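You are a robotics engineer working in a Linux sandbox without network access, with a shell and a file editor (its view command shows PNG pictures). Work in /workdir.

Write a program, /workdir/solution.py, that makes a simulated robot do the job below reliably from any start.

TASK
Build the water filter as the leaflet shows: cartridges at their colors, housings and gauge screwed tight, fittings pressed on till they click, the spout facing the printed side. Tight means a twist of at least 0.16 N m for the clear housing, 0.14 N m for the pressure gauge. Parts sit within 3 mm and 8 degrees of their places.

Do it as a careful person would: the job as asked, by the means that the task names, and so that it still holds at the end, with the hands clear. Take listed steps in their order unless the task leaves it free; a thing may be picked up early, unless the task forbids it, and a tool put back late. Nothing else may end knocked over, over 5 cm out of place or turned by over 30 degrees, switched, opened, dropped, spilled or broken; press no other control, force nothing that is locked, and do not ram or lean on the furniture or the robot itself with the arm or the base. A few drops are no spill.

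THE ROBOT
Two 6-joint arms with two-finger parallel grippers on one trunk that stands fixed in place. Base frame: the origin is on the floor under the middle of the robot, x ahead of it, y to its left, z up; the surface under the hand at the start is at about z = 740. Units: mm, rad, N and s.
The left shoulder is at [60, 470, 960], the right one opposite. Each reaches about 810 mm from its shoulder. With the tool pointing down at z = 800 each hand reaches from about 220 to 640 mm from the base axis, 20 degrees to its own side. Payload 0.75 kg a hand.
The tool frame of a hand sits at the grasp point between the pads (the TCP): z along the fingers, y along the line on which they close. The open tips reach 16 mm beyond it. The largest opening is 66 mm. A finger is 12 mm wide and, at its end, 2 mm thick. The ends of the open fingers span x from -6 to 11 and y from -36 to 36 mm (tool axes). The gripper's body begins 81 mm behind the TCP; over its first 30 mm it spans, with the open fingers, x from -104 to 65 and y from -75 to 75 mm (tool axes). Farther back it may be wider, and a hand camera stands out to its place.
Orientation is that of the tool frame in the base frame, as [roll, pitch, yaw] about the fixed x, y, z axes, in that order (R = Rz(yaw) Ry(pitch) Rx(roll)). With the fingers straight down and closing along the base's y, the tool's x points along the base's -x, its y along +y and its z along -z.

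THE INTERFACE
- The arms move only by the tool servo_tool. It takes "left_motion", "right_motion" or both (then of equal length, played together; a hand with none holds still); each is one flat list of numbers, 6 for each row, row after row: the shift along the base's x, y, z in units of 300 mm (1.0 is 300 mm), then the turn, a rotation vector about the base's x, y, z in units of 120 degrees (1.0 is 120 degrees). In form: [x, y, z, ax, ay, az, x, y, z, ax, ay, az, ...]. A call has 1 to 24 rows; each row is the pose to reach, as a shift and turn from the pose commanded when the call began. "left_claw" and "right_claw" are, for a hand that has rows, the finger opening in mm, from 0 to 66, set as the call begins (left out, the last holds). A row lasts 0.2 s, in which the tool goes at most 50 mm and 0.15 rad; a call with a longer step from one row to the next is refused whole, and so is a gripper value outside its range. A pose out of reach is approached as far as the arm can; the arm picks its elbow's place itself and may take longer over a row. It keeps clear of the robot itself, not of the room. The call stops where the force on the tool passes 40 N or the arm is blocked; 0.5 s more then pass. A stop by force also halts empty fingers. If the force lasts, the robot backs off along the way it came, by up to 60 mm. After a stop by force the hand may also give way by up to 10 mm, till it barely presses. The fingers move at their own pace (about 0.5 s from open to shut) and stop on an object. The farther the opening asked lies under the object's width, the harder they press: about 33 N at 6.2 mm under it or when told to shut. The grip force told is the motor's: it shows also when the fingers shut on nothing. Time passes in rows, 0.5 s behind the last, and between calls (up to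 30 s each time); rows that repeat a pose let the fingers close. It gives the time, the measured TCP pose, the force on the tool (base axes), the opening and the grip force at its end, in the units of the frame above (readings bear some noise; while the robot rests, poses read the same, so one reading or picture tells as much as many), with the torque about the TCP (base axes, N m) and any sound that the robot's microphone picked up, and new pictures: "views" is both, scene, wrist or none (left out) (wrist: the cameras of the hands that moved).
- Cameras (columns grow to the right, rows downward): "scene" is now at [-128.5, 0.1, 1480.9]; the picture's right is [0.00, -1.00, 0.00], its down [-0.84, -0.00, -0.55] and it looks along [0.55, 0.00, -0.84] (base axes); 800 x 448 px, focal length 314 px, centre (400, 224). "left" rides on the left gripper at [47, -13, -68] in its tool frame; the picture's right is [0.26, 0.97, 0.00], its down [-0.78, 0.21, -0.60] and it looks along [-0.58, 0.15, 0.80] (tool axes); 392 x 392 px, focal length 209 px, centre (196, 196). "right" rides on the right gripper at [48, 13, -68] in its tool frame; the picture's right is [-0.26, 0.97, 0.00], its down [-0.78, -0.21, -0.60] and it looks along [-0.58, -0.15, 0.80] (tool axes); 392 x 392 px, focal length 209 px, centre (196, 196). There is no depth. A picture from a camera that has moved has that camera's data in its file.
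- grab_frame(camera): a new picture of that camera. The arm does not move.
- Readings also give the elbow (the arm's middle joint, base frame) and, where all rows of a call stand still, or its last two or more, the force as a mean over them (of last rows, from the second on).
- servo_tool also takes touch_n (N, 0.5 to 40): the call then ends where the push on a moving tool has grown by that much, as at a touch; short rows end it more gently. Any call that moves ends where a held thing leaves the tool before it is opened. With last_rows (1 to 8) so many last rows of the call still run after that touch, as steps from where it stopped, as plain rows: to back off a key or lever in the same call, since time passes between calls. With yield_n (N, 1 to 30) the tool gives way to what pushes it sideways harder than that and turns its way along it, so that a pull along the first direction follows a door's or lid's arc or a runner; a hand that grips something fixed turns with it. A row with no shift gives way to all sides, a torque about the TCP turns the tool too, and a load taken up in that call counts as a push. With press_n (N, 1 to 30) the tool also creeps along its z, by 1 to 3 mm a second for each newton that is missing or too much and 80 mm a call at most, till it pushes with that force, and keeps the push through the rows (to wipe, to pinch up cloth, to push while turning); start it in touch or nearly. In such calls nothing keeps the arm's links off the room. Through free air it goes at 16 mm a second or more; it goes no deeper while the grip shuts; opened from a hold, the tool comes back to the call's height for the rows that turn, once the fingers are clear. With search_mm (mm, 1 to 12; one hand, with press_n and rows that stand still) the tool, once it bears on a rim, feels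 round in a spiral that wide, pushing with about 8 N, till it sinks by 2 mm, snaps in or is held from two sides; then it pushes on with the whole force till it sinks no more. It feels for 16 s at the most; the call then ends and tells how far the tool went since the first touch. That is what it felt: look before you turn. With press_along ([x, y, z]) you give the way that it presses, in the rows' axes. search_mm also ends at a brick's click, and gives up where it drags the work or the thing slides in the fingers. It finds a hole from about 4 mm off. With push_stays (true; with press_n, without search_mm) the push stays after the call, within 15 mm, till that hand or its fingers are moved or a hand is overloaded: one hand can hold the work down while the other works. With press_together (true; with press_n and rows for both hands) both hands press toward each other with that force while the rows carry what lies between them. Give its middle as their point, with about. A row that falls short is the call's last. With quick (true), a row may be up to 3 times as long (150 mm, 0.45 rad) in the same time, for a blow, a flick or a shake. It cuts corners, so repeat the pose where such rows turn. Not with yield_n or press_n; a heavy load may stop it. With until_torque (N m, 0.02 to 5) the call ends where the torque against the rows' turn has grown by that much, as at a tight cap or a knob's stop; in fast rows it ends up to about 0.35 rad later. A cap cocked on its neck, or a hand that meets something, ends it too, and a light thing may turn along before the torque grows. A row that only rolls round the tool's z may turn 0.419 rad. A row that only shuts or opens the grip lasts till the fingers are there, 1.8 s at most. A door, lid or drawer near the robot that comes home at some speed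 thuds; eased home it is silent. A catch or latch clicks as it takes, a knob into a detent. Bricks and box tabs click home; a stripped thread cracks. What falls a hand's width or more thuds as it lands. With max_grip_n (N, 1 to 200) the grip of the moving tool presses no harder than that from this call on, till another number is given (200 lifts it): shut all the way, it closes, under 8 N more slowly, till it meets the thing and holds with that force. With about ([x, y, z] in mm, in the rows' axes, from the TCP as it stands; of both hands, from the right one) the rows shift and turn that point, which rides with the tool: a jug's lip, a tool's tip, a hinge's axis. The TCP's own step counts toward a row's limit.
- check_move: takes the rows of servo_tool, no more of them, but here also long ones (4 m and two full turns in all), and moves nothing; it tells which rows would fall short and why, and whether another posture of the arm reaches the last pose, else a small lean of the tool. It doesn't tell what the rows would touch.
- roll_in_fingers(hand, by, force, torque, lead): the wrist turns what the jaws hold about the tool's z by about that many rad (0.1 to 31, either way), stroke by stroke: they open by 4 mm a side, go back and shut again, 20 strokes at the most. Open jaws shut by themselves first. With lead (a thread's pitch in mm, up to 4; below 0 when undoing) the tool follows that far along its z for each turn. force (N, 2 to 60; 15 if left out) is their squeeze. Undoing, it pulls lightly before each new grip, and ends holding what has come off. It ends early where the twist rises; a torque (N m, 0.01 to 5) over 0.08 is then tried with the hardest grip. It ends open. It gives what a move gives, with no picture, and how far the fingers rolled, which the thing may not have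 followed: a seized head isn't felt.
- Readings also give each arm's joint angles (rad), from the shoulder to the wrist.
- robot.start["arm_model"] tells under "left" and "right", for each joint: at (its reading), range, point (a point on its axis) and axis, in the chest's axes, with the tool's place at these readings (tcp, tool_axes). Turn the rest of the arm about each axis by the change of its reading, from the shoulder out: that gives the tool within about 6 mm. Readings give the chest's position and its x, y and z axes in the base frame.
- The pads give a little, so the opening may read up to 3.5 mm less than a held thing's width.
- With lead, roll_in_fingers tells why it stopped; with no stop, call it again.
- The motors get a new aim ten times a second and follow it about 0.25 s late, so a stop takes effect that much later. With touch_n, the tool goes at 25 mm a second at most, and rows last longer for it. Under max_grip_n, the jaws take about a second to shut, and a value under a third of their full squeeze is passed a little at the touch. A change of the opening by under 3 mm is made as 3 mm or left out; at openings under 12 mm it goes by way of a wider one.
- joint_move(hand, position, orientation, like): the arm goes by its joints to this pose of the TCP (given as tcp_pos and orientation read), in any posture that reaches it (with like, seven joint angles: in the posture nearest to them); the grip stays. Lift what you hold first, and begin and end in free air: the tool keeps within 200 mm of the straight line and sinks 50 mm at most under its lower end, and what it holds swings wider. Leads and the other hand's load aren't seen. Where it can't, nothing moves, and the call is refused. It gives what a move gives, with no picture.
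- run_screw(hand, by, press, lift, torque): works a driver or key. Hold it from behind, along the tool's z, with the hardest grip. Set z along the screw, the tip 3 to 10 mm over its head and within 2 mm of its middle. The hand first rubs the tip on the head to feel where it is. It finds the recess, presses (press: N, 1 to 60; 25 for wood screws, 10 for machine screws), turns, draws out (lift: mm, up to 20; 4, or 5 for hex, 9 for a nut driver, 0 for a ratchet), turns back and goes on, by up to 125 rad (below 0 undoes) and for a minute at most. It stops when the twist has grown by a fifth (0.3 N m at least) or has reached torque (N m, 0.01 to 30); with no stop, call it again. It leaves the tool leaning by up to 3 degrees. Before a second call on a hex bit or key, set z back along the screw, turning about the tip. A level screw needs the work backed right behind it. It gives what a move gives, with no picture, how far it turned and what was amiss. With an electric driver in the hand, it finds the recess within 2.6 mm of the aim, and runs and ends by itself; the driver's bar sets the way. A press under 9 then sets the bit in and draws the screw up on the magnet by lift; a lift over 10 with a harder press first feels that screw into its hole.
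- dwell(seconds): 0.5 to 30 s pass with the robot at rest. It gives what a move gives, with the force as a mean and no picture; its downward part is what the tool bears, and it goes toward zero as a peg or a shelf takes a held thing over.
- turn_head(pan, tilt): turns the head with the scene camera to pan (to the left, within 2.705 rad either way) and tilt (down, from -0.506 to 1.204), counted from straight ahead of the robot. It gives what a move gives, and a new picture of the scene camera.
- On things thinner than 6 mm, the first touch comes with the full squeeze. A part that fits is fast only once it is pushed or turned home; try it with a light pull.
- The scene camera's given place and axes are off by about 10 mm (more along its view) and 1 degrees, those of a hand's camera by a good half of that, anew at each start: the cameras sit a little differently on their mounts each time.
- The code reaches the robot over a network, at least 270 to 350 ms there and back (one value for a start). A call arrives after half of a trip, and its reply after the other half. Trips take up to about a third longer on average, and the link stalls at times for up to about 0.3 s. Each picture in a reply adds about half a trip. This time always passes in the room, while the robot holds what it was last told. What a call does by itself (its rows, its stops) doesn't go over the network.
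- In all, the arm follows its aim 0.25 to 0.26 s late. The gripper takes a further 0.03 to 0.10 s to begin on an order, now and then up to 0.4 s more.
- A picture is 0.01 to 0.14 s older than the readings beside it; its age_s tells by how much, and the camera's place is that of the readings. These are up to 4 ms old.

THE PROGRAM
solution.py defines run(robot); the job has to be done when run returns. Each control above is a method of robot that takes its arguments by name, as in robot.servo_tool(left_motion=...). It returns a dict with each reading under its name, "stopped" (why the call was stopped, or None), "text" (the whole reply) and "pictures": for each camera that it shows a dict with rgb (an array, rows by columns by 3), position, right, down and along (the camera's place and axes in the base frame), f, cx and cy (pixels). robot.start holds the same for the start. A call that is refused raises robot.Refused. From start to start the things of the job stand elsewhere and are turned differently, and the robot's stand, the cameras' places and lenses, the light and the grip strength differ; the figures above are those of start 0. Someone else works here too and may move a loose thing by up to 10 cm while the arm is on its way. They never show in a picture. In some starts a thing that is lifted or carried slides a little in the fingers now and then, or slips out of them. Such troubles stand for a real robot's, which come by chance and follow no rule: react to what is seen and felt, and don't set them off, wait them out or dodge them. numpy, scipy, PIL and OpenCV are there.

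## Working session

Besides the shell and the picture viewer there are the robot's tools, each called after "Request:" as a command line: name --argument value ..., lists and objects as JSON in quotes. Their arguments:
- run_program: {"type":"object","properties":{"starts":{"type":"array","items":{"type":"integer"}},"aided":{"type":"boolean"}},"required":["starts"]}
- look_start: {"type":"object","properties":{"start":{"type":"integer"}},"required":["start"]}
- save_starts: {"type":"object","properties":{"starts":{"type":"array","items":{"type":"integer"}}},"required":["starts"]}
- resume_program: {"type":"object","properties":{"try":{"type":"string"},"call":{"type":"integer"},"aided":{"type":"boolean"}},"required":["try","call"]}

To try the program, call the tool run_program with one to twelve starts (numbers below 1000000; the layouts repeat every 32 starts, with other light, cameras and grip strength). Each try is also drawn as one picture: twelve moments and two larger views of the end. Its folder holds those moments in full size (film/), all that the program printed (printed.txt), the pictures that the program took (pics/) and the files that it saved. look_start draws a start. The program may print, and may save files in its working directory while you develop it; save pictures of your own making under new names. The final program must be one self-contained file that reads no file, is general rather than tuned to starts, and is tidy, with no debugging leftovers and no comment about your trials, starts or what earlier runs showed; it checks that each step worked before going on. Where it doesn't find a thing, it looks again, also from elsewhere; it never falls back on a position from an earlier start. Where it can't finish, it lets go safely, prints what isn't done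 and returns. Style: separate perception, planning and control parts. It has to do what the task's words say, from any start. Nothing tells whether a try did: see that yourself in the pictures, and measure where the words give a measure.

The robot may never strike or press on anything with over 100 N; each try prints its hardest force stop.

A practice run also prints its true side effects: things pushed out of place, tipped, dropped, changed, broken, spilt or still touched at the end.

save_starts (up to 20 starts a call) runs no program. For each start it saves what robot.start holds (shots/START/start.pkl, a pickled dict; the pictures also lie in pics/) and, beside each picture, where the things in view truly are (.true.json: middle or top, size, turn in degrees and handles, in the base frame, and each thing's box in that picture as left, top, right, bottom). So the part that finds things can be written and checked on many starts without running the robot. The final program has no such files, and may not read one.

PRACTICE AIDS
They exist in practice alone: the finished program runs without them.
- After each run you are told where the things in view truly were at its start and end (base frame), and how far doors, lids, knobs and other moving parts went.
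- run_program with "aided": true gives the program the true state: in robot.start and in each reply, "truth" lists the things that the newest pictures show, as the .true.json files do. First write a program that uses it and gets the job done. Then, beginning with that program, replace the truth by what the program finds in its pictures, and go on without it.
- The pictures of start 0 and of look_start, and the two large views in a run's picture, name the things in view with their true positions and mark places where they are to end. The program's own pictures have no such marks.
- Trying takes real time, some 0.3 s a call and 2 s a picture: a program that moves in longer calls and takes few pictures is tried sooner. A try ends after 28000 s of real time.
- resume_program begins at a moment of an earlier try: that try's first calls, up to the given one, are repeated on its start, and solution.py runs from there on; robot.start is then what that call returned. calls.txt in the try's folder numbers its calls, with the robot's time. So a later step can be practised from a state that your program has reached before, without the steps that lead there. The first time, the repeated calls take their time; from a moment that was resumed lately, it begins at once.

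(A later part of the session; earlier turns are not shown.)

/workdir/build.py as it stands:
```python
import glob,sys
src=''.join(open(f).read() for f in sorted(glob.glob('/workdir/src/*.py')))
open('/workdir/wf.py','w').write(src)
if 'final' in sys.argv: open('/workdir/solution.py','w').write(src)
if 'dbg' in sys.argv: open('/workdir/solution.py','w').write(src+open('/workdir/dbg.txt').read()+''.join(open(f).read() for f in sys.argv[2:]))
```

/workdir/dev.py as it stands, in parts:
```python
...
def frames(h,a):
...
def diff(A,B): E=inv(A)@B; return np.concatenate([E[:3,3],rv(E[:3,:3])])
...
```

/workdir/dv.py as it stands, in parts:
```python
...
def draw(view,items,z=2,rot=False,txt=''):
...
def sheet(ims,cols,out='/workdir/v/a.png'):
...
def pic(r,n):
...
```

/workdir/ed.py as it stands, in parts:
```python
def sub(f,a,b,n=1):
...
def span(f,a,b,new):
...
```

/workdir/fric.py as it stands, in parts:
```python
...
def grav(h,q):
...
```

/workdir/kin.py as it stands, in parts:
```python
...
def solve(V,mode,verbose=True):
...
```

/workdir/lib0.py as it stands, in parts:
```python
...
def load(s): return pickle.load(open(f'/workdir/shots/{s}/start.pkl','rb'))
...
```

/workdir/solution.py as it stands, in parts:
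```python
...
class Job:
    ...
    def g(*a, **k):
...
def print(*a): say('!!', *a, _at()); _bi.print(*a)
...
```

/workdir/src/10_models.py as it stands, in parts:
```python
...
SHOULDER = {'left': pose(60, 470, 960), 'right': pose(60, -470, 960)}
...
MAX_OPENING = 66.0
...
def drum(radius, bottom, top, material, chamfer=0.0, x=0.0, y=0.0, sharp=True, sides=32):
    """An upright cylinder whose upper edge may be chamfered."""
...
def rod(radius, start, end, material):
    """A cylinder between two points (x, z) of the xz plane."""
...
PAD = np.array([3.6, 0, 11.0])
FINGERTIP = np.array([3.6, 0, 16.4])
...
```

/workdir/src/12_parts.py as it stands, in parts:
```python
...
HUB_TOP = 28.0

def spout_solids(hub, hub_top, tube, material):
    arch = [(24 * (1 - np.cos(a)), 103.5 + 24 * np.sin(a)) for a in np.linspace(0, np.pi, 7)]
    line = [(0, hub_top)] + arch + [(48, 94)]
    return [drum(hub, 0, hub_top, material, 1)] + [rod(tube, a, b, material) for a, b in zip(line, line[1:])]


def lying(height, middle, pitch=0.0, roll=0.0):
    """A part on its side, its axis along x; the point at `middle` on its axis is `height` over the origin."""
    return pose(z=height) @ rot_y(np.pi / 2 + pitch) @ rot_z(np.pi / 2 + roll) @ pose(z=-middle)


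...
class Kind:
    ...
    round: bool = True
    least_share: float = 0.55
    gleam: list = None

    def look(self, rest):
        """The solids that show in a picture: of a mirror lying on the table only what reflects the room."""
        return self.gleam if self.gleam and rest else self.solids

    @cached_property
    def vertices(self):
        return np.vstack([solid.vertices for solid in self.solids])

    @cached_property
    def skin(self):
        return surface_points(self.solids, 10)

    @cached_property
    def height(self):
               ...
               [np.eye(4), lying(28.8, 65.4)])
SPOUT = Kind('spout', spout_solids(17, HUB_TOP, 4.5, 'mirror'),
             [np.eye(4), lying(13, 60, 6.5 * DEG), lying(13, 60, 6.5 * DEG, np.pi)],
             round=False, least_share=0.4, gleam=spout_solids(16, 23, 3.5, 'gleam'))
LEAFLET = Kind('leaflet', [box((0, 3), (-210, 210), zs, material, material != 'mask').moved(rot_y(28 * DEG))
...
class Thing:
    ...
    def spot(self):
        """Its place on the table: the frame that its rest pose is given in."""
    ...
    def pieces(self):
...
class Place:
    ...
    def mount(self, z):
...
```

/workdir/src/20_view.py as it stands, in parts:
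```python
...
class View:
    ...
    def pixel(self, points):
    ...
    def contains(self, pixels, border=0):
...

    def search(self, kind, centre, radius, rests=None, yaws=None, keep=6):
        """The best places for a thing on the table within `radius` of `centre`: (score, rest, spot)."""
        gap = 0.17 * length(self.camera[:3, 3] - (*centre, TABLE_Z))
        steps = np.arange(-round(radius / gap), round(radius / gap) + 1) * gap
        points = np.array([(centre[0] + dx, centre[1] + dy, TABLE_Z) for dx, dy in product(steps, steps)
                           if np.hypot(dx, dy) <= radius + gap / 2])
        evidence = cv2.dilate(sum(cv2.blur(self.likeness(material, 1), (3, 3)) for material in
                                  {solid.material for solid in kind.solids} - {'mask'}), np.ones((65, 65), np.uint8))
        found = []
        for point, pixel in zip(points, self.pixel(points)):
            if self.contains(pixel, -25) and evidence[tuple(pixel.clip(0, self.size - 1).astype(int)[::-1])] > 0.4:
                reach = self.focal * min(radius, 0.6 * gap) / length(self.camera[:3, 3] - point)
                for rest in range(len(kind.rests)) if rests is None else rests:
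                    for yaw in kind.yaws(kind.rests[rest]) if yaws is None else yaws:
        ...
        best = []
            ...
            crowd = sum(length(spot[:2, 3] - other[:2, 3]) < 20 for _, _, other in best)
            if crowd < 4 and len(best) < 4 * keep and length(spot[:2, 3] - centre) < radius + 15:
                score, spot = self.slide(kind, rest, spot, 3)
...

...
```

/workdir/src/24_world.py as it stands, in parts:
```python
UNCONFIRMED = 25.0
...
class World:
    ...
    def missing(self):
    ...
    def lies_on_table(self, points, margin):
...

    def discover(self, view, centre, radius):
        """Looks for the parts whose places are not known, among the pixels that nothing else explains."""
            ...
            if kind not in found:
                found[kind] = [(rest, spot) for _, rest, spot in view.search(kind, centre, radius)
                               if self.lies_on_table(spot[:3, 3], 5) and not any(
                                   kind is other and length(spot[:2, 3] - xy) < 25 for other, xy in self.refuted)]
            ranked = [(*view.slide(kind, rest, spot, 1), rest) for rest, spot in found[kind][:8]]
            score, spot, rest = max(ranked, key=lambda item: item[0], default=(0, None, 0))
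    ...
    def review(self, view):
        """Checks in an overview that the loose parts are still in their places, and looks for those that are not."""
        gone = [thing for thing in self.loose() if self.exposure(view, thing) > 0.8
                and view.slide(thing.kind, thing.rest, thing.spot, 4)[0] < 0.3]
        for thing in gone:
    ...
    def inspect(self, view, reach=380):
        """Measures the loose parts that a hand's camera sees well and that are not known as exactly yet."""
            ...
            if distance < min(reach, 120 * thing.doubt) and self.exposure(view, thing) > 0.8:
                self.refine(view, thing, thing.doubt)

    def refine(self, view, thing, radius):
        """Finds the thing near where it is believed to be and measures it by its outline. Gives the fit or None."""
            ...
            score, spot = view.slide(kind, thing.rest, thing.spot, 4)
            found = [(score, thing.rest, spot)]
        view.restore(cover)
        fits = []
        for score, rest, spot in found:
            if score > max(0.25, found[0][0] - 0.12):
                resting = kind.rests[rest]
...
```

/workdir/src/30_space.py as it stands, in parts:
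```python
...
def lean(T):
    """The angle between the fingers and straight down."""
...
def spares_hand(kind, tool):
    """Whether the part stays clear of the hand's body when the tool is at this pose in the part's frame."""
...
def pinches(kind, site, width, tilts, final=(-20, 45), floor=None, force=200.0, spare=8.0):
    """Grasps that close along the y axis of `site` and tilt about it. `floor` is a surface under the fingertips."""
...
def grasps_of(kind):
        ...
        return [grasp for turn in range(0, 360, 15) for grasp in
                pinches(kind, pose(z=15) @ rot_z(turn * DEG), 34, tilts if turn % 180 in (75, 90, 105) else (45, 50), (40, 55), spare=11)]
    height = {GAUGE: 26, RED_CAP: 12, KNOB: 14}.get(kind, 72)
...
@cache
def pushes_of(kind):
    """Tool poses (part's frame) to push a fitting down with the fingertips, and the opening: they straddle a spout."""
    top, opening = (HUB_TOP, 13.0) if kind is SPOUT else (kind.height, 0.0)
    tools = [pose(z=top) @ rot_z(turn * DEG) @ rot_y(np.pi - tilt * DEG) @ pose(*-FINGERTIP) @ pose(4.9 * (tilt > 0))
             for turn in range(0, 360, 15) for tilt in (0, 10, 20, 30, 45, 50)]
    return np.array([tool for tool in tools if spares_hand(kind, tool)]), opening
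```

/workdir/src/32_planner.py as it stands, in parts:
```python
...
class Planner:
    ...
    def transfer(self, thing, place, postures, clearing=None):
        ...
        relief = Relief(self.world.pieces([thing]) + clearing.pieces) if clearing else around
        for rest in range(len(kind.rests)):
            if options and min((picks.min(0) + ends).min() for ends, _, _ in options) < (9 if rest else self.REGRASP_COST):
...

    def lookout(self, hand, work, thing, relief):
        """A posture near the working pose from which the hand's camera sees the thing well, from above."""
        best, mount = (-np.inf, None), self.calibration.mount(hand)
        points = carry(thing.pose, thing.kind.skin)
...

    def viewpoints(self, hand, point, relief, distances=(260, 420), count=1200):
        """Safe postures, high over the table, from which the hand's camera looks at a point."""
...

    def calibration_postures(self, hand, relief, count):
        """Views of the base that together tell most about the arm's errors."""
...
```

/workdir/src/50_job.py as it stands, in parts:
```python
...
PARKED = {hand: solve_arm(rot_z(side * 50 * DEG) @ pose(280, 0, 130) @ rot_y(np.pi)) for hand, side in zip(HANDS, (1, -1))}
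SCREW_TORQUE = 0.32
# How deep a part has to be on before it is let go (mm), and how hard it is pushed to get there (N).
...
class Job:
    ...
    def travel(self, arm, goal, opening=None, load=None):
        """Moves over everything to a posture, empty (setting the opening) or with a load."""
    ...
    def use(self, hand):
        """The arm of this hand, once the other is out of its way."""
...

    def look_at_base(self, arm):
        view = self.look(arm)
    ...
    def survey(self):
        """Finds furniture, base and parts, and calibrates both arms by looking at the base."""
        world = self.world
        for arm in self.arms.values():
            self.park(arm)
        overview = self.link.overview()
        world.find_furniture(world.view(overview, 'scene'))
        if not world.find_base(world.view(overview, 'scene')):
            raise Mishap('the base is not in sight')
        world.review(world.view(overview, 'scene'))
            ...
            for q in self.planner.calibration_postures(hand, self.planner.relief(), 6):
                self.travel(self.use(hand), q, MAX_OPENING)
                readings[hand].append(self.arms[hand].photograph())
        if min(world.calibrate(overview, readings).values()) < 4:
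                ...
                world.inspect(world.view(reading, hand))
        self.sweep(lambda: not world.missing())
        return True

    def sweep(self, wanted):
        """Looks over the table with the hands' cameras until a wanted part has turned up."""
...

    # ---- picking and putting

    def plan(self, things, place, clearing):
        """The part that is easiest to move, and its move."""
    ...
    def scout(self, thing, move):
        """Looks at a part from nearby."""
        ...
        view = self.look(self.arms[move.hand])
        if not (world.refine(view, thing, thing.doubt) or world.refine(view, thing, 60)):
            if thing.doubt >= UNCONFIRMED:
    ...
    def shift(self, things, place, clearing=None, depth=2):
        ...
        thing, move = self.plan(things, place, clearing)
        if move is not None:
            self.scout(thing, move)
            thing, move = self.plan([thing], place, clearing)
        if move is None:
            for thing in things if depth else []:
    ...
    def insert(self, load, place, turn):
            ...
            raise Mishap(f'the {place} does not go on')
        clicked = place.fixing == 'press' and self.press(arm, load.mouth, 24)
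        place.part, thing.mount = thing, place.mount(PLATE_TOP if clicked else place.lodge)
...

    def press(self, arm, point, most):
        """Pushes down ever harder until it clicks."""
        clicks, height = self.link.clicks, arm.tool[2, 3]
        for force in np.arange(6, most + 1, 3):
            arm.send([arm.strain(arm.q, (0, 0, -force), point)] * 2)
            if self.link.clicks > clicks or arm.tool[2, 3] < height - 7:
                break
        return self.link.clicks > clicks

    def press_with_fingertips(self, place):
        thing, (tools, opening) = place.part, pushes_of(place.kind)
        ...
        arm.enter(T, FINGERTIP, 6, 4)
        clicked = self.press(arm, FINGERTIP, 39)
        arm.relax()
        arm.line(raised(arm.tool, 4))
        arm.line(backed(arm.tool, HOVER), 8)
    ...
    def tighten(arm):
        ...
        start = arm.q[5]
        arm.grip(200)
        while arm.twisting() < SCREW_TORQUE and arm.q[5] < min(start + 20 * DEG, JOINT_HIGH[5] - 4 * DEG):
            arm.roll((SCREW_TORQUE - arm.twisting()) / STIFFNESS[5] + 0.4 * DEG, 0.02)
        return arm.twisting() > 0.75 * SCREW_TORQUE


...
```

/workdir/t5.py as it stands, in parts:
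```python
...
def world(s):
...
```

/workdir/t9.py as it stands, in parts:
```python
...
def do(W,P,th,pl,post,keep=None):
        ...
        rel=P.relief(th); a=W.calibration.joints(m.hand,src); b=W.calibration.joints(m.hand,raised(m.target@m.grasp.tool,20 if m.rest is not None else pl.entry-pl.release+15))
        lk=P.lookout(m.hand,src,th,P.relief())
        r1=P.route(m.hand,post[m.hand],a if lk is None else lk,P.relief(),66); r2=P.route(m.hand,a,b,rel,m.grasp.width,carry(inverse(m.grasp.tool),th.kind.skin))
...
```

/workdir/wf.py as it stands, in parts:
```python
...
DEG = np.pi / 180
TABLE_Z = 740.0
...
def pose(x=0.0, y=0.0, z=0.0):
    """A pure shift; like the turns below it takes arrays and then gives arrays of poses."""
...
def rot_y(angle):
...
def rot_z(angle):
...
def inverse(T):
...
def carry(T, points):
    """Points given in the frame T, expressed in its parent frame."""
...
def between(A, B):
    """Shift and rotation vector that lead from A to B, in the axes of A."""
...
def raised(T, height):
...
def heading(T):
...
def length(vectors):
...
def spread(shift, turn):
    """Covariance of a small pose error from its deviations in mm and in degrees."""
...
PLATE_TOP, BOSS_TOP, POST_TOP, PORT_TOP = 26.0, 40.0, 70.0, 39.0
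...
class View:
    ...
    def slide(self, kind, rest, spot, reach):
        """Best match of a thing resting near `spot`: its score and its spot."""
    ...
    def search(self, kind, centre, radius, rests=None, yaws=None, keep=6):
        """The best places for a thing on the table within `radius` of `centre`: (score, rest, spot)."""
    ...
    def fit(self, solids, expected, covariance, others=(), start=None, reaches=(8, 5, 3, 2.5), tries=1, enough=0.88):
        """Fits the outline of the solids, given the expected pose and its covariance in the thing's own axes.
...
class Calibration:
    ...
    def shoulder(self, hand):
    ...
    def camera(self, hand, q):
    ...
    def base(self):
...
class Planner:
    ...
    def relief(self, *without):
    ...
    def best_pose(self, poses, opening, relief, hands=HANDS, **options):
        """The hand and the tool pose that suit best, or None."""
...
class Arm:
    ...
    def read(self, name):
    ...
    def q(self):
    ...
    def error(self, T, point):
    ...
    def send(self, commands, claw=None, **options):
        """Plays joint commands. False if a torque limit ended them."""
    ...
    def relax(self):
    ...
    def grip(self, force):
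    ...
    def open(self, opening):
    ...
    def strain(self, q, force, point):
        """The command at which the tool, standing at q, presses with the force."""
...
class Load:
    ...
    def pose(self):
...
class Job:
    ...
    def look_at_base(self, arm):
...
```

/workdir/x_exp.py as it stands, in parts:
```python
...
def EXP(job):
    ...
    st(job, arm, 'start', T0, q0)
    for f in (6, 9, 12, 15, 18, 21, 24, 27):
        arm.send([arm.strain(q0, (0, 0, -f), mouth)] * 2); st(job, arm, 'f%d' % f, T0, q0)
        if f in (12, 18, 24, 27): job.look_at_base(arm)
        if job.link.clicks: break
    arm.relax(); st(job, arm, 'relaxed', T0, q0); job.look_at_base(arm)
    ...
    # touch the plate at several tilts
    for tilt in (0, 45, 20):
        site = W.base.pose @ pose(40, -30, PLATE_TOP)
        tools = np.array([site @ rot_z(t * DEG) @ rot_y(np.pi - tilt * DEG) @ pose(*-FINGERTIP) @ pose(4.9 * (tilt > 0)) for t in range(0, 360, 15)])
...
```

Request:
resume_program --try "028_start0" --call 156 --aided true

```text
start 0: the program ran to its end; ended at 367 s after 16 calls; force stops 0; side effects: none; picture: runs/029_start0/film.png
truly, at the start (base frame, mm): filter base middle [432.0, 57.0, 775.0], turned -90.0 degrees; rubber seal middle [306.0, 459.0, 744.0], turned -147.0 degrees; white cartridge middle [601.0, 367.0, 785.0], turned 104.0 degrees; blue centering cap middle [289.0, 189.0, 748.0], turned -48.0 degrees; rubber seal middle [408.0, 413.0, 744.0], turned 44.0 degrees; black cartridge middle [635.0, 476.0, 785.0], turned 85.0 degrees; blue centering cap middle [351.0, 335.0, 748.0], turned -115.0 degrees; rubber seal middle [271.0, 365.0, 744.0], turned 120.0 degrees; orange cartridge middle [609.0, 170.0, 785.0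], turned -153.0 degrees; blue centering cap middle [513.0, 328.0, 748.0], turned 21.0 degrees; inlet elbow middle [235.0, 102.0, 749.0], turned -106.0 degrees; red port cap middle [288.0, 48.0, 749.0], turned -126.0 degrees; green flow knob middle [309.0, -224.0, 751.0], turned -172.0 degrees; pressure gauge middle [396.0, -260.0, 756.0], turned 146.0 degrees; clear housing middle [599.0, -63.0, 768.0], turned 103.0 degrees; clear housing middle [666.0, -195.0, 768.0], turned -10.0 degrees
truly, at the end (base frame, mm): filter base middle [412.0, 146.0, 775.0], turned -109.0 degrees; rubber seal middle [306.0, 459.0, 744.0], turned -147.0 degrees; white cartridge middle [601.0, 367.0, 785.0], turned 104.0 degrees; blue centering cap middle [289.0, 189.0, 748.0], turned -48.0 degrees; rubber seal middle [408.0, 413.0, 744.0], turned 44.0 degrees; black cartridge middle [635.0, 476.0, 785.0], turned 85.0 degrees; blue centering cap middle [351.0, 335.0, 748.0], turned -115.0 degrees; rubber seal middle [271.0, 365.0, 744.0], turned 120.0 degrees; orange cartridge middle [609.0, 170.0, 785.0], turned -153.0 degrees; blue centering cap middle [513.0, 328.0, 748.0], turned 21.0 degrees; inlet elbow middle [235.0, 102.0, 749.0], turned -106.0 degrees; red port cap middle [288.0, 48.0, 749.0], turned -126.0 degrees; green flow knob middle [309.0, -224.0, 751.0], turned -172.0 degrees; pressure gauge middle [396.0, -260.0, 756.0], turned 146.0 degrees; clear housing middle [599.0, -63.0, 768.0], turned 103.0 degrees; clear housing middle [666.0, -195.0, 768.0], turned -10.0 degrees
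CRASH
```

```bash
cd /workdir; cut -c1-220 runs/029_start0/t.txt
```

```text
[15.1  0.2 18.2]
    base p1 share 0.89 n178 moved [-1.   0.5  0.1] est-true [5.6 0.5] 0.0
start d [-0. -0. -0. -0.  0. -0.] dq [0. 0. 0. 0. 0. 0.] lead [-0.  -1.5 -0.3 -0.1  0.1  0.4] F [-0.4, -0.3, -2.5] M [0.06, 0.05, -0.04] b -6.9
f6 d [-0.3 -0.6 -0.1 -0.4 -1.1  0.8] dq [ 0.1 -0.2  0.1 -0.5 -0.3 -0.9] lead [-0.1  0.6  0.6 -1.7 -0.9  0.8] F [3.9, 5.5, 10.4] M [0.4, 0.22, 0.22] b 3.5
f9 d [-0.8 -1.   0.1 -0.7 -1.4  1.1] dq [ 0.1 -0.3  0.1 -1.2 -0.5 -0.6] lead [-0.1  1.1  0.8 -2.1 -1.2  0.5] F [3.6, 9.9, 11.7] M [0.6, 0.29, 0.25] b 4.8
f12 d [-0.8 -1.5 -0.5 -1.3 -2.3  1.6] dq [ 0.2 -0.4  0.1 -2.1 -1.1 -0.7] lead [-0.2  1.6  1.1 -2.3 -1.2  0.6] F [5.7, 12.6, 13.1] M [0.57, 0.23, 0.31] b 6.1
    base p2 share 0.91 n185 moved [ 0.4 -0.2  0.1] est-true [5.4 0.2] 0.1
f15 d [-0.9 -2.7 -1.8 -2.1 -2.8  2.1] dq [ 0.3 -0.5 -0.  -3.7 -1.6  0.1] lead [-0.3  2.   1.4 -1.8 -1.2 -0.3] F [4.7, 13.5, 17.1] M [0.64, 0.28, 0.27] b 9.2
      heard snap
f18 d [-0.8 -4.  -3.5 -2.9 -3.4  2.2] dq [ 0.4 -0.6  0.  -4.3 -2.4  0.1] lead [-0.4  2.5  1.6 -2.3 -1.  -0.3] F [8.0, 16.2, 18.1] M [0.6, 0.4, 0.41] b 10.3
    base p3 share 0.89 n170 moved [0.7 0.1 0.1] est-true [5.2 0.5] 0.2
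relaxed d [-0.6 -3.8 -4.  -2.8 -3.3  2. ] dq [ 0.4 -0.5  0.1 -3.7 -2.4 -0.2] lead [-0.  -1.6 -0.3 -0.4  0.1  0.4] F [1.7, 4.9, -3.7] M [-0.15, 0.24, 0.14] b -7.4
    base p4 share 0.90 n173 moved [-0.1  0.1 -0. ] est-true [6.3 0.5] 0.1
    base p5 share 0.95 n254 moved [-0.4 -0.  -0.1] est-true [6.4 0.9] 0.0
Traceback (most recent call last):
  File "solution.py", line 2269, in run
    job.run()
    ~~~~~~~^^
  File "solution.py", line 2290, in <lambda>
    def SETUP(job): job.run = lambda: EXP(job)
                                      ~~~^^^^^
  File "solution.py", line 2311, in EXP
    h, T = job.planner.best_pose(raised(tools, 3), 0, job.planner.relief(), ['right']); T = raised(T, -3)
    ^^^^
TypeError: cannot unpack non-iterable NoneType object
```

```bash
cd /workdir; cat fric.py | cut -c1-220; cat fric2.py | cut -c1-220; grep -n "def bearing" -A8 ctl.py; grep -n "def torque\|def taus\|def tau" -A8 dev.py ctl.py
```

```text
from dev import *
def grav(h,q):
    T,ax,pt=frames(h,q); s,e,w=pt[0],pt[2],pt[3]; Rt=T[:3,:3]
    R2=Rz(q[0])@Ry(q[1])
    M=[(0.79,s+R2@[20,0,227],1),(0.74,e+(w-e)*.62,2),(0.115,w+Rt[:,2]*45,4),(0.75,w+Rt@[-10,0,100],5)]
    return np.array([sum(ax[j]@np.cross(p-pt[j],[0,0,-9.81*m]) for m,p,l in M if l>=j)/1000 for j in range(6)])
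if __name__=='__main__':
  for st in(1,2,3):
    out=pickle.load(open(f'runs/010_start{st}/sid.pkl','rb'))
    for h in SH:
        L=[o for o in out if o[0]==h]; c=np.array([o[1] for o in L]); q=np.array([o[2] for o in L]); G=np.array([grav(h,a) for a in q])[1:]
        s=np.sign(np.diff(q,axis=0)); e=np.degrees(c-q)[1:]; big=np.abs(np.diff(q,axis=0))>D(.5)
        txt=''
        for j in range(6):
            m=big[:,j]; X=np.stack([s[:,j],s[:,j]*np.abs(G[:,j]),G[:,j],np.ones(len(s))],1)[m]
            if j in(0,5): X[:,1:3]=0
            b=np.linalg.lstsq(X,e[m,j],rcond=None)[0]; txt+=f' |{b} {np.std(e[m,j]-X@b):.2f}'
        print(st,h[0],txt)
  print(G.min(0),G.max(0))
from fric import *
def J6(h,q,L):
    T,ax,pt=frames(h,q); return np.vstack([np.cross(ax,T[:3,3]-T[:3,2]*L-pt).T/1000,ax.T])
for Lb in(200,0):
  for st in(1,2,3):
    out=pickle.load(open(f'runs/010_start{st}/sid.pkl','rb'))
    for h in ['right']:
        L=[o for o in out if o[0]==h]; c=np.array([o[1] for o in L]); q=np.array([o[2] for o in L]); G=np.array([grav(h,a) for a in q])
        e=np.degrees(c-q); txt=''
        if Lb: tau=np.array([J6(h,o[2],Lb).T@np.r_[o[3],o[4]] for o in L]); Y=tau; X0=lambda j:np.stack([e[:,j],G[:,j],np.ones(len(e))],1)
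        if Lb:
          for j in range(6):
            X=X0(j); b=np.linalg.lstsq(X,tau[:,j],rcond=None)[0]; txt+=f' |{b} {np.std(tau[:,j]-X@b):.2f}/{np.std(tau[:,j]):.2f}'
        else:
            # F as linear function of J^-T (k e + g G)
            Ji=np.array([np.linalg.inv(J6(h,a,0).T) for a in q]); F=np.array([o[3] for o in L])
            X=np.concatenate([Ji[:,:3]*e[:,None],(Ji[:,:3]*G[:,None])[...,1:5]],2).reshape(-1,10); b=np.linalg.lstsq(X,F.ravel(),rcond=None)[0]; txt=f'{b} {np.std(F.ravel()-X@b):.2f}/{F.std():.2f}'
        print(st,h[0],txt)
87:    def bearing(s):
88-        T,ax,pt=frames(s.h,s.q); F=np.array(s.o[s.h+'_ft_force']); return -ax[1]@np.cross(pt[3]-pt[1],F)/np.hypot(*(T[:2,3]-pt[1,:2]))
89-    def glide(s,T,pt=(0,0,0),stepmm=3,limit=4,log=False):
90-        stall=0
91-        for i in range(40):
92-            z=s.err(T,pt)[2]
93-            if z>-.6: return True
94-            s.nudge(up(T,max(0,-z-stepmm)),pt,gain=.9,free=False); e=s.err(T,pt); stall=stall+1 if e[2]-z<.3*min(stepmm,-z) else 0
95-            if log: say('   glide',e[:3],'%.1f'%(s.bearing()-s.drag))
```

```bash
cd /workdir; python3 fric2.py 2>&1 | cut -c1-330; python3 fric.py | cut -c1-300 | head -4; grep -n "KP" ctl.py dev.py | head
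```

```text
1 r  |[-0.66  0.   -0.1 ] 0.24/0.29 |[-2.07 -0.26 -0.08] 0.53/2.14 |[-2.19  0.58 -3.1 ] 1.04/1.65 |[-0.11  0.02  0.01] 0.07/0.08 |[-0.62  0.   -0.02] 0.26/0.34 |[-0.03 -0.18 -0.01] 0.05/0.05
2 r  |[-1.31  0.   -0.04] 0.20/0.34 |[-2.17 -0.3   0.02] 0.40/2.29 |[-2.55 -0.14 -0.33] 0.95/1.67 |[-0.21 -0.08  0.  ] 0.07/0.08 |[-0.77  0.03 -0.05] 0.23/0.36 |[-0.04  0.06 -0.01] 0.05/0.05
3 r  |[-0.58  0.    0.01] 0.25/0.30 |[-1.97 -0.29 -0.03] 0.63/1.86 |[-2.23  1.07 -4.8 ] 1.18/1.80 |[-0.11  0.03 -0.  ] 0.07/0.08 |[-0.39 -0.06 -0.01] 0.24/0.28 |[-0.01  0.13  0.  ] 0.05/0.05
1 r [-1.06 -1.79 -1.57  0.23  1.59  0.31 -0.27 -0.13  0.06 -0.04] 4.16/7.83
2 r [-1.28 -1.81 -1.77 -0.65  1.63  0.43 -0.25 -0.09 -0.21  0.89] 4.89/8.40
3 r [-0.47 -1.76 -1.77 -0.17  1.74  0.05 -0.33 -0.05  0.73  0.57] 4.60/7.13
1 l  |[0.16 0.   0.   0.01] 0.17 |[ 0.58  0.08 -0.17 -0.2 ] 0.20 |[ 0.29  0.04  0.1  -0.79] 0.33 |[ 0.14  0.17 -0.59 -0.03] 0.22 |[ 0.24 -0.09 -0.41  0.06] 0.24 |[0.22 0.   0.   0.02] 0.29
1 r  |[ 0.15  0.    0.   -0.13] 0.17 |[ 0.53  0.08 -0.15 -0.19] 0.21 |[-0.78  0.31 -0.03 -0.28] 0.31 |[ 0.1  -0.1  -0.62  0.13] 0.23 |[ 0.24 -0.09 -0.23  0.01] 0.27 |[ 0.2   0.    0.   -0.16] 0.30
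2 l  |[ 0.16  0.    0.   -0.04] 0.14 |[ 0.48  0.08 -0.16 -0.12] 0.12 |[ 0.88 -0.11 -0.06 -0.2 ] 0.18 |[ 0.12  0.03 -0.29 -0.06] 0.28 |[ 0.18 -0.03 -0.36  0.07] 0.20 |[ 0.24  0.    0.   -0.  ] 0.34
2 r  |[ 0.18  0.    0.   -0.04] 0.10 |[ 0.53  0.09 -0.16 -0.18] 0.14 |[ 0.35  0.03 -0.16  0.25] 0.29 |[ 0.16  0.   -0.65  0.03] 0.18 |[ 0.28  0.04 -0.21  0.01] 0.20 |[ 0.19  0.    0.   -0.01] 0.23
ctl.py:4:KP=np.array([43,265,227,10.4,37.1,10.4])
ctl.py:86:        e=s.c-s.q; one=np.ones(6); x=e-np.clip(e,s.edge(s.q,-one),s.edge(s.q,one)); return np.linalg.solve(jacobian(s.h,s.q)[:3,:3].T/1000,(KP*x)[:3])
ctl.py:126:        J=jacobian(s.h,s.q,pt)[:3]/1000; t=J.T@F; c=s.q+s.edge(s.q,np.clip(t/KP/D(.3),-1,1))+t/KP
ctl.py:129:        g=s.goal(T); t=jacobian(s.h,g,pt)[:3].T/1000@F; return s.send([g+s.edge(g,np.clip(t/KP/D(.3),-1,1))+t/KP],free=False,**kw)
```

```bash
cd /workdir; cat > t23.py <<'E'
from fric import *
from scipy.optimize import least_squares
np.set_printoptions(precision=2,suppress=True,linewidth=170)
def J6(h,q,L):
    T,ax,pt=frames(h,q); return np.vstack([np.cross(ax,T[:3,3]-T[:3,2]*L-pt).T/1000,ax.T])
for st in(1,2,3):
    out=pickle.load(open(f'runs/010_start{st}/sid.pkl','rb')); h='right'
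    L=[o for o in out if o[0]==h]; c=np.array([o[1] for o in L]); q=np.array([o[2] for o in L]); G=np.array([grav(h,a) for a in q]); e=c-q
    F=np.array([o[3] for o in L]); M=np.array([o[4] for o in L]); sg=np.sign(np.diff(q,axis=0,prepend=q[:1]))
    for name in('damp','three','threeW'):
        J=np.array([J6(h,a,200 if name=='threeW' else 0) for a in q])
        def f(x):
            tau=-(e*x[:6]+G*x[6:12])
            if name=='damp': w=np.linalg.solve(J@J.transpose(0,2,1)+np.diag([x[12]**2]*3+[x[13]**2]*3),J@tau[...,None])[...,0]
            else: A=J[:,:3]; w=np.c_[np.linalg.solve(A@A.transpose(0,2,1)+np.eye(3)*x[12]**2,A@tau[...,None])[...,0],M]
            return np.r_[(w[:,:3]-F).ravel(),10*(w[:,3:]-M).ravel()]
        r=least_squares(f,np.r_[43,265,227,10,37,10,np.zeros(6),.05,.05],loss='soft_l1'); res=f(r.x)
        print(st,name,len(q),r.x,'res F %.2f/%.2f M %.3f/%.3f'%(res[:F.size].std(),F.std(),res[F.size:].std()/10,M.std()))
E
python3 t23.py; grep -h tighten runs/026*/t.txt
```

```text
1 damp 90 [ 34.16  28.76 229.03 124.7   19.98  74.66  -0.     0.01   0.36   0.44  -1.18  -6.67  -0.     2.29] res F 5.58/7.83 M 0.212/0.203
1 three 90 [ 71.38 128.06 563.45  87.16 113.82  41.47 110.67   0.31   0.96   1.4   -0.18  -0.     0.14   0.05] res F 4.56/7.83 M 0.000/0.203
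1 threeW 90 [  26.94  138.2   224.86 -289.17  110.64   25.55    0.      0.4     0.33   -0.      0.      0.      0.1     0.05] res F 3.93/7.83 M 0.000/0.203
2 damp 90 [ 93.24 -11.68 227.04 183.01  29.36 127.07   0.    -0.07   0.21  10.11  -2.23  11.94  -0.    14.5 ] res F 7.08/8.40 M 0.215/0.215
2 three 90 [ 73.83  10.18 462.92   7.83  26.62  10.    -0.     0.05   0.5   -0.05   1.85   0.     0.     0.05] res F 5.76/8.40 M 0.000/0.215
2 threeW 90 [ 77.01 148.41 245.64 202.44  36.13   8.02   0.     0.38   0.38   0.     0.     0.     0.1    0.05] res F 4.07/8.40 M 0.000/0.215
3 damp 90 [  86.51  134.97  526.22  118.82  412.89   92.88 -581.67    0.31    0.67   -0.32    1.19   -3.96    0.22   -3.41] res F 4.67/7.13 M 0.146/0.167
3 three 90 [   81.01   134.15   524.22   111.69   375.33 -1321.59  -384.04     0.28     0.75    -1.91    -1.46     0.       0.21     0.05] res F 4.65/7.13 M 0.000/0.167
3 threeW 90 [  33.03  141.22  208.32 1044.75  118.6   -54.12    0.      0.41    0.2     0.      0.      0.     -0.13    0.05] res F 4.57/7.13 M 0.000/0.167
    tighten True tw 0.34 M 0.23 turn 0.3 total 3.01 [495 p56 789s]
    tighten True tw 0.38 M 0.35 turn 0.1 total 2.98 [1351 p131 2002s]
```

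```bash
cd /workdir; python3 - <<'E'
s=open('x_exp.py').read()
s=s.replace("arm.strain(q0, (0, 0, -f), mouth)","arm.strain(q0, (0.05 * f, 0.45 * f, -f), mouth)")
s=s.replace("for f in (6, 9, 12, 15, 18, 21, 24, 27)","for f in (6, 8, 10, 12, 14, 16, 18, 21, 24, 27)").replace("        if f in (12, 18, 24, 27): job.look_at_base(arm)\n","")
s=s.replace("site = W.base.pose @ pose(40, -30, PLATE_TOP)","site = W.base.pose @ pose(93, -52, PLATE_TOP) if tilt == 0 else W.base.pose @ pose(135, 30, PLATE_TOP)").replace("job.planner.best_pose(raised(tools, 3), 0, job.planner.relief(), ['right']); T = raised(T, -3)","job.planner.best_pose(raised(tools, 5), 0, job.planner.relief(), ['right']); T = raised(T, -5)").replace("for tilt in (0, 45, 20)","for tilt in (45, 20)")
open('x_exp.py','w').write(s)
E
python3 build.py dbg x_exp.py
```

```text
(no output)
```

Request:
resume_program --try "028_start0" --call 156 --aided true

```text
start 0: the program ran to its end; ended at 369 s after 17 calls; force stops 0; side effects: none; picture: runs/030_start0/film.png
truly, at the start (base frame, mm): filter base middle [432.0, 57.0, 775.0], turned -90.0 degrees; rubber seal middle [306.0, 459.0, 744.0], turned -147.0 degrees; white cartridge middle [601.0, 367.0, 785.0], turned 104.0 degrees; blue centering cap middle [289.0, 189.0, 748.0], turned -48.0 degrees; rubber seal middle [408.0, 413.0, 744.0], turned 44.0 degrees; black cartridge middle [635.0, 476.0, 785.0], turned 85.0 degrees; blue centering cap middle [351.0, 335.0, 748.0], turned -115.0 degrees; rubber seal middle [271.0, 365.0, 744.0], turned 120.0 degrees; orange cartridge middle [609.0, 170.0, 785.0], turned -153.0 degrees; blue centering cap middle [513.0, 328.0, 748.0], turned 21.0 degrees; inlet elbow middle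 [235.0, 102.0, 749.0], turned -106.0 degrees; red port cap middle [288.0, 48.0, 749.0], turned -126.0 degrees; green flow knob middle [309.0, -224.0, 751.0], turned -172.0 degrees; pressure gauge middle [396.0, -260.0, 756.0], turned 146.0 degrees; clear housing middle [599.0, -63.0, 768.0], turned 103.0 degrees; clear housing middle [666.0, -195.0, 768.0], turned -10.0 degrees
truly, at the end (base frame, mm): filter base middle [413.0, 147.0, 775.0], turned -109.0 degrees; rubber seal middle [306.0, 459.0, 744.0], turned -147.0 degrees; white cartridge middle [601.0, 367.0, 785.0], turned 104.0 degrees; blue centering cap middle [289.0, 189.0, 748.0], turned -48.0 degrees; rubber seal middle [408.0, 413.0, 744.0], turned 44.0 degrees; black cartridge middle [635.0, 476.0, 785.0], turned 85.0 degrees; blue centering cap middle [351.0, 335.0, 748.0], turned -115.0 degrees; rubber seal middle [271.0, 365.0, 744.0], turned 120.0 degrees; orange cartridge middle [609.0, 170.0, 785.0], turned -153.0 degrees; blue centering cap middle [513.0, 328.0, 748.0], turned 21.0 degrees; inlet elbow middle [235.0, 102.0, 749.0], turned -106.0 degrees; red port cap middle [288.0, 48.0, 749.0], turned -126.0 degrees; green flow knob middle [309.0, -224.0, 751.0], turned -172.0 degrees; pressure gauge middle [396.0, -260.0, 756.0], turned 146.0 degrees; clear housing middle [599.0, -63.0, 768.0], turned 103.0 degrees; clear housing middle [666.0, -195.0, 768.0], turned -10.0 degrees
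CRASH
```

```bash
cd /workdir; cut -c1-220 runs/030_start0/t.txt
```

```text
[15.   0.1 18.3]
    base p1 share 0.91 n183 moved [-0.9  0.6  0.1] est-true [5.6 0.4] 0.0
start d [-0. -0. -0.  0. -0. -0.] dq [0. 0. 0. 0. 0. 0.] lead [-0.  -1.5 -0.3 -0.1  0.3  0.2] F [-0.5, 0.4, -1.4] M [0.09, 0.07, -0.03] b -6.1
f6 d [-0.9 -0.1 -0.1 -0.2 -0.5  0.5] dq [ 0.1 -0.1  0.1 -0.3 -0.1 -0.3] lead [ 0.8  0.4  0.4 -1.  -0.7  0.3] F [4.6, -0.8, 10.1] M [0.34, 0.14, 0.19] b 2.8
f8 d [-0.9 -0.1 -0.1 -0.5 -0.9  0.5] dq [ 0.2 -0.2  0.1 -0.4 -0.6 -0.5] lead [ 0.9  0.7  0.5 -1.3 -0.5  0.4] F [6.2, 0.4, 12.2] M [0.4, 0.19, 0.16] b 4.6
f10 d [-0.9 -0.2 -0.  -0.9 -1.1  0.8] dq [ 0.2 -0.3 -0.1 -1.6 -0.8  0.3] lead [ 1.2  1.   0.7 -0.6 -0.5 -0.4] F [3.9, -2.7, 14.0] M [0.46, 0.13, 0.17] b 5.6
f12 d [-0.9 -0.2 -0.1 -1.  -1.5  0.9] dq [ 0.3 -0.3 -0.  -1.4 -1.1 -0.2] lead [ 1.3  1.3  0.8 -1.2 -0.5  0.1] F [7.7, -0.6, 15.2] M [0.37, 0.09, 0.21] b 6.9
f14 d [-1.  -0.2 -0.2 -1.2 -1.8  0.8] dq [ 0.5 -0.4  0.  -1.2 -1.4 -0.6] lead [ 1.4  1.6  0.8 -1.9 -0.5  0.4] F [7.5, -0.7, 16.8] M [0.42, 0.15, 0.17] b 8.1
f16 d [-1.  -0.3 -0.2 -1.5 -2.1  1. ] dq [ 0.5 -0.5 -0.  -1.7 -1.7 -0.3] lead [ 1.6  1.9  0.9 -1.8 -0.4  0.1] F [10.5, 0.4, 17.1] M [0.46, 0.15, 0.17] b 8.5
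f18 d [-1.  -0.4 -0.3 -1.7 -2.9  1.4] dq [ 0.6 -0.5  0.  -1.8 -2.  -1.1] lead [ 1.8  2.2  1.  -2.1 -0.4  0.9] F [13.3, 3.6, 18.9] M [0.25, -0.04, 0.32] b 10.3
      heard snap
f21 d [-0.7 -0.7 -1.3 -2.1 -2.7  1.4] dq [ 0.6 -0.5 -0.2 -2.7 -2.2 -0.1] lead [ 2.2  2.4  1.3 -1.9 -0.6 -0.2] F [12.3, 3.8, 18.3] M [0.62, 0.18, 0.07] b 9.8
relaxed d [-0.6 -0.4 -2.  -2.1 -2.5  1.2] dq [ 0.6 -0.4 -0.3 -2.9 -2.3  0.4] lead [-0.  -1.6 -0.1  0.3  0.2 -0.5] F [-0.4, -1.1, -3.4] M [0.37, 0.22, 0.18] b -7.7
    base p2 share 0.89 n185 moved [ 0.2 -0.1 -0. ] est-true [5.5 0.3] -0.0
    base p3 share 0.95 n272 moved [-0.1 -0.  -0.1] est-true [5.5 0.4] -0.1
Traceback (most recent call last):
  File "solution.py", line 2269, in run
    job.run()
    ~~~~~~~^^
  File "solution.py", line 2290, in <lambda>
    def SETUP(job): job.run = lambda: EXP(job)
                                      ~~~^^^^^
  File "solution.py", line 2310, in EXP
    h, T = job.planner.best_pose(raised(tools, 5), 0, job.planner.relief(), ['right']); T = raised(T, -5)
    ^^^^
TypeError: cannot unpack non-iterable NoneType object
```

```bash
cd /workdir; cat > t24.py <<'E'
from dv import *
ims=[]
for n in (30,31):
    W,v,o=pic('028_start3',n); sp=[t for t in W.parts if t.kind is SPOUT][0]
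    print(v.slide(SPOUT,0,sp.spot,4)[0], [(round(s,2),r,T[:2,3],round(heading(T)/DEG)) for s,r,T in v.search(SPOUT,sp.spot[:2,3],60)[:4]])
    f=v.fit(SPOUT.solids,sp.spot,spread((5,5,.3),(.3,.3,12)),W.pieces([sp])+v.screens,tries=3); print(f.share,f.points,between(sp.spot,f.pose))
    if n==31: ims=[draw(v,[(SPOUT.solids,T,W.pieces([sp])+v.screens)],1.6,True) for T in (sp.pose,f.pose)]
sheet(ims,2)
E
python3 t24.py
```

```text
0.39047297835350037 [(0.39, 0, array([ 373.26, -450.63]), 180), (0.37, 1, array([ 418.4 , -467.82]), -18), (0.37, 1, array([ 415.23, -474.39]), -27), (0.37, 1, array([ 421.61, -453.57]), 0)]
0.8636363636363636 57 [-0.23 -0.9  -0.   -0.   -0.   -0.  ]
0.1864360272884369 [(0.45, 1, array([ 341.69, -500.4 ]), -126), (0.44, 1, array([ 348.33, -506.27]), -117), (0.43, 1, array([ 347.77, -507.71]), -117), (0.43, 2, array([ 393.54, -508.06]), -63)]
0.7440476190476191 125 [-1.35  1.6   0.04 -0.    0.    0.01]
```

View /workdir/v/a.png

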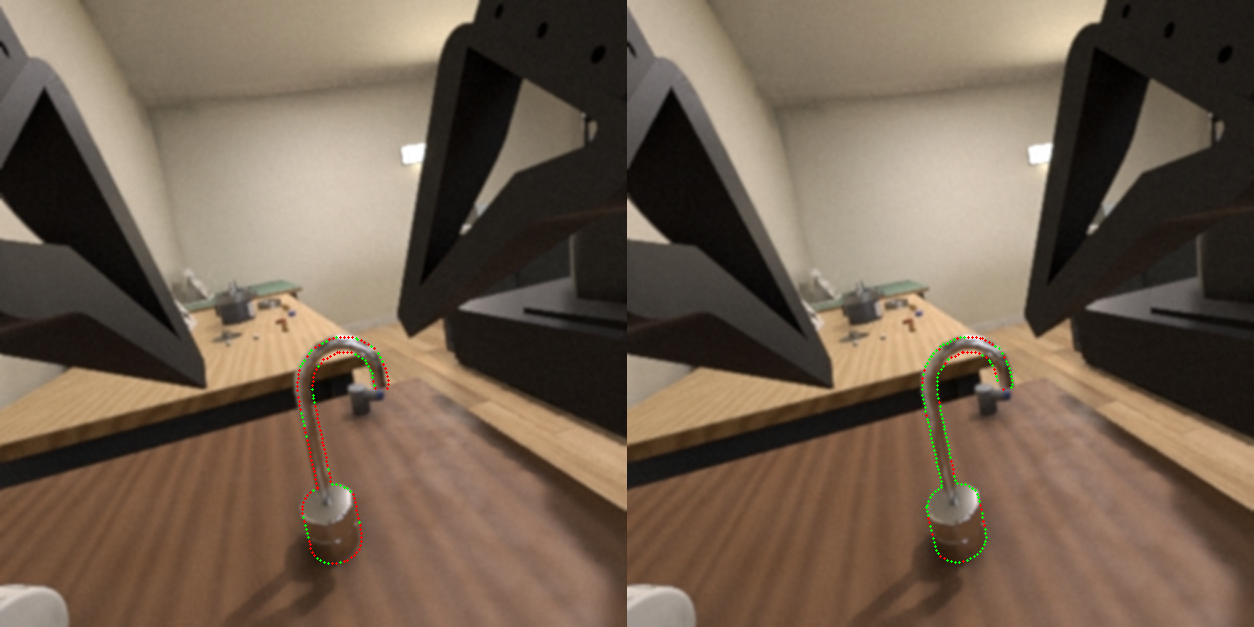

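```bash
cd /workdir; python3 - <<'E'
from ed import *
import re
f='12_parts.py' if 'def spout_solids' in open('src/12_parts.py').read() else '10_models.py'
span(f,"def spout_solids(","def lying(",'''def spout_solids(hub, hub_ends, tube, material):
    arch = [(24 * (1 - np.cos(a)), 105.5 + 24 * np.sin(a)) for a in np.linspace(0, np.pi, 7)]
    line = [(0, hub_ends[1])] + arch + [(48, 96)]
    return [drum(hub, *hub_ends, material, 1)] + [rod(tube, a, b, material) for a, b in zip(line, line[1:])]


''')
f='12_parts.py'
sub(f,"spout_solids(17, HUB_TOP, 4.5, 'mirror')","spout_solids(17, (0, HUB_TOP), 4.5, 'mirror')")
sub(f,"lying(13, 60, 6.5 * DEG), lying(13, 60, 6.5 * DEG, np.pi)","lying(13, 62, 6.5 * DEG), lying(13, 62, 6.5 * DEG, np.pi)")
sub(f,"spout_solids(16, 23, 3.5, 'gleam')","spout_solids(16, (2, 25), 3.5, 'gleam')")
sub(f,'''    @cached_property
    def vertices(self):''','''    def least_score(self, rest):
        """How well the colours match at the least where the thing really is; a standing mirror looks like the table."""
        return 0.1 if self.gleam and not rest else 0.27

    @cached_property
    def vertices(self):''')
f='20_view.py'
sub(f,"def search(self, kind, centre, radius, rests=None, yaws=None, keep=6):","def search(self, kind, centre, radius, yaws=None, allowed=lambda point: True):")
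sub(f,"            if self.contains(pixel, -25) and evidence[tuple(pixel.clip(0, self.size - 1).astype(int)[::-1])] > 0.4:","            if self.contains(pixel, -25) and evidence[tuple(pixel.clip(0, self.size - 1).astype(int)[::-1])] > 0.4:")
sub(f,"for rest in range(len(kind.rests)) if rests is None else rests:","for rest in range(len(kind.rests)):")
sub(f,"if crowd < 4 and len(best) < 4 * keep and length(spot[:2, 3] - centre) < radius + 15:","if crowd < 4 and len(best) < 24 and length(spot[:2, 3] - centre) < radius + 15 and allowed(spot[:3, 3]):")
f='24_world.py'
span(f,"                found[kind] = [(rest, spot) for","            ranked = [",'''                found[kind] = [(rest, spot) for _, rest, spot in
                               view.search(kind, centre, radius, allowed=lambda point: self.may_lie(kind, point))]
''')
sub(f,"    def discover(self, view, centre, radius):",'''    def may_lie(self, kind, point):
        """Whether such a part may be at this point: on the table, within reach, not under the leaflet, not disproved."""
        x, y, _ = carry(inverse(self.leaflet.pose), point)
        return (self.lies_on_table(point, 5) and (x < 15 or abs(y) > 205)
                and min(length(point[:2] - shoulder[:2, 3]) for shoulder in SHOULDER.values()) < 790
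                and not any(kind is other and length(point[:2] - xy) < 25 for other, xy in self.refuted))

    def discover(self, view, centre, radius):''')
sub(f,"and view.slide(thing.kind, thing.rest, thing.spot, 4)[0] < 0.3]","and view.slide(thing.kind, thing.rest, thing.spot, 4)[0] < thing.kind.least_score(thing.rest)]")
sub(f,"                self.refine(view, thing, thing.doubt)\n","                if not self.refine(view, thing, thing.doubt) and thing.doubt >= UNCONFIRMED:\n                    thing.pose = None\n")
sub(f,"            found = [(score, thing.rest, spot)]\n","            found = [(score, thing.rest, spot), (score, thing.rest, thing.spot)]\n")
sub(f,"if score > max(0.25, found[0][0] - 0.12):","if score > max(kind.least_score(rest), found[0][0] - 0.12):")
f='30_space.py'
span(f,"@cache\ndef pushes_of",None,'''@cache
def pushes_of(kind):
    """Tool poses (part's frame) to push a fitting down with the fingertips, and the opening to come in with.

    On the spout's hub the fingers close round the tube, so that they can't slide off.
    """
    top, opening, ahead = (HUB_TOP + 4, 24.0, 4.0) if kind is SPOUT else (kind.height, 0.0, 0.0)
    tools = [pose(z=top) @ rot_z(turn * DEG) @ pose(ahead) @ rot_y(np.pi - tilt * DEG) @ pose(*-FINGERTIP) @ pose(4.9 * (tilt > 0))
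             for turn in range(0, 360, 15) for tilt in (0, 10, 20, 30, 45, 50, 55)]
    return np.array([tool for tool in tools if spares_hand(kind, tool)]), opening
''')
sub(f,"pinches(kind, pose(z=15) @ rot_z(turn * DEG), 34,","pinches(kind, pose(z=16) @ rot_z(turn * DEG), 34,")
f='32_planner.py'
sub(f,"    def calibration_postures(",'''    def overlook(self, point, distances=(260, 420)):
        """The hand and the posture that look down on a point most steeply, or None."""
        relief = self.relief()
        views = [(self.calibration.camera(hand, q)[2, 2] + length(SHOULDER[hand][:3, 3] - point) / 1000, hand, q)
                 for hand in HANDS for q in self.viewpoints(hand, point, relief, distances)]
        return min(views, key=lambda item: item[0])[1:] if views else None

    def calibration_postures(''')
sub(f,"def viewpoints(self, hand, point, relief, distances=(260, 420), count=1200):","def viewpoints(self, hand, point, relief, distances=(260, 420), count=1200):")
f='50_job.py'
sub(f,"        self.sweep(lambda: not world.missing())","        self.sweep(lambda: all(thing.pose is not None and thing.doubt < UNCONFIRMED for thing in world.parts))")
span(f,"    def sweep(","    # ---- picking and putting",'''    def sweep(self, enough):
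        """Looks over the table with the hands' cameras until that is enough."""
        for side, (x, y) in product((1, -1), ((620, 380), (620, 110), (330, 110), (330, 380))):
            found = None if enough() else self.planner.overlook(np.array([x, side * y, TABLE_Z]))
            if found is not None:
                view = self.look_from(*found)
                self.world.inspect(view)
                self.world.discover(view, (x, side * y), 260)
                self.world.inspect(view)

''')
sub(f,"    def look_at_base(",'''    def look_from(self, hand, q):
        self.travel(self.use(hand), q, MAX_OPENING)
        return self.look(self.arms[hand])

    def look_at_base(''')
sub(f,"                self.travel(self.use(hand), q, MAX_OPENING)\n                readings","                self.travel(self.use(hand), q, MAX_OPENING)\n                readings")
span(f,"        world = self.world\n        lookout =","        if not (world.refine(view",'''        world = self.world
        lookout = move and self.planner.lookout(move.hand, thing.pose @ move.turn @ move.grasp.tool, thing)
        found = self.planner.overlook(thing.spot[:3, 3], (230, 330)) if lookout is None else (move.hand, lookout)
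        if found is None:
            return
        view = self.look_from(*found)
''')
sub(f,'''        if move is not None:
            self.scout(thing, move)
            thing, move = self.plan([thing], place, clearing)
''','''        thing = thing or max(things, key=lambda thing: thing.doubt)
        if move is not None or thing.doubt >= UNCONFIRMED:
            self.scout(thing, move)
            thing, move = self.plan([thing], place, clearing)
''')
sub('32_planner.py',"def lookout(self, hand, work, thing, relief):","def lookout(self, hand, work, thing):")
sub('32_planner.py',"best, mount = (-np.inf, None), self.calibration.mount(hand)","best, mount, relief = (-np.inf, None), self.calibration.mount(hand), self.relief()")
span(f,"    def press(self","    def press_with_fingertips",'''    def press(self, arm, point, most):
        """Pushes down ever harder until it clicks, or the hand slides. A leaning hand pushes a little along itself."""
        clicks, q, start = self.link.clicks, arm.q, arm.tool
        for force in np.arange(6, most + 1, 3):
            arm.send([arm.strain(q, force * np.r_[0.4 * start[:2, 2], -1], point)] * 2)
            if self.link.clicks > clicks or length(arm.error(start, point)[:3]) > 8:
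                break
        return self.link.clicks > clicks

''')
sub(f,"self.press(arm, load.mouth, 24)","self.press(arm, load.mouth, 30)")
sub(f,'''        clicked = self.press(arm, FINGERTIP, 39)
        arm.relax()
''','''        arm.grip(200)
        clicked = self.press(arm, FINGERTIP, 39)
        arm.relax()
        arm.open(opening)
''')
sub(f,"SCREW_TORQUE = 0.32","SCREW_TORQUE = 0.36")
s=open('t9.py').read().replace("P.lookout(m.hand,src,th,P.relief())","P.lookout(m.hand,src,th)"); open('t9.py','w').write(s)
E
grep -n "rests=\|keep=" src/*.py | grep search; cat > t25.py <<'E'
from dv import *
T,o=pushes_of(SPOUT); print(len(T),sorted(set((lean(T)/DEG).round())),carry(T[:3],PAD),carry(T[:3],FINGERTIP)); print(len(grasps_of(SPOUT)),sum(g.final for g in grasps_of(SPOUT)))
for s in (0,3,7,14,15,16):
    W,v,o=pic(f'028_start{s}',14 if s not in(3,7) else 15)
    if v.size[0]<500: print(s,'hand'); continue
    old=[t.pose for t in W.parts]
    for t in W.parts: t.pose=None
    t0=time.time(); W.review(v); print(s,'%.1fs'%(time.time()-t0),[(t.kind.name,None if t.pose is None else t.spot[:2,3].round(),t.rest) for t in W.parts if t.pose is None or t.kind is SPOUT or min(length(t.pose[:2,3]-T[:2,3]) for T in old if T is not None)>20])
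E
python3 t25.py
```

```text
69 [np.float64(30.0), np.float64(45.0), np.float64(50.0), np.float64(55.0)] [[-2.94  0.   34.23]
 [-3.28  0.   32.35]
 [-3.29  0.   31.72]] [[-0.24  0.   29.55]
 [ 0.54  0.   28.54]
 [ 0.85  0.   28.25]]
106 40
0 10.6s [('spout', array([ 418., -352.]), 1)]
3 11.0s [('spout', array([ 357., -402.]), 1), ('rubber seal', None, 0)]
7 11.8s [('clear housing', array([ 479., -243.]), 1), ('clear housing', array([ 606., -327.]), 1), ('spout', array([ 441., -429.]), 1), ('rubber seal', None, 0)]
14 11.2s [('orange cartridge', array([477., 141.]), 0), ('spout', None, 1)]
15 10.2s [('spout', array([ 264., -414.]), 1)]
16 9.6s [('spout', array([ 328., -371.]), 1)]
```

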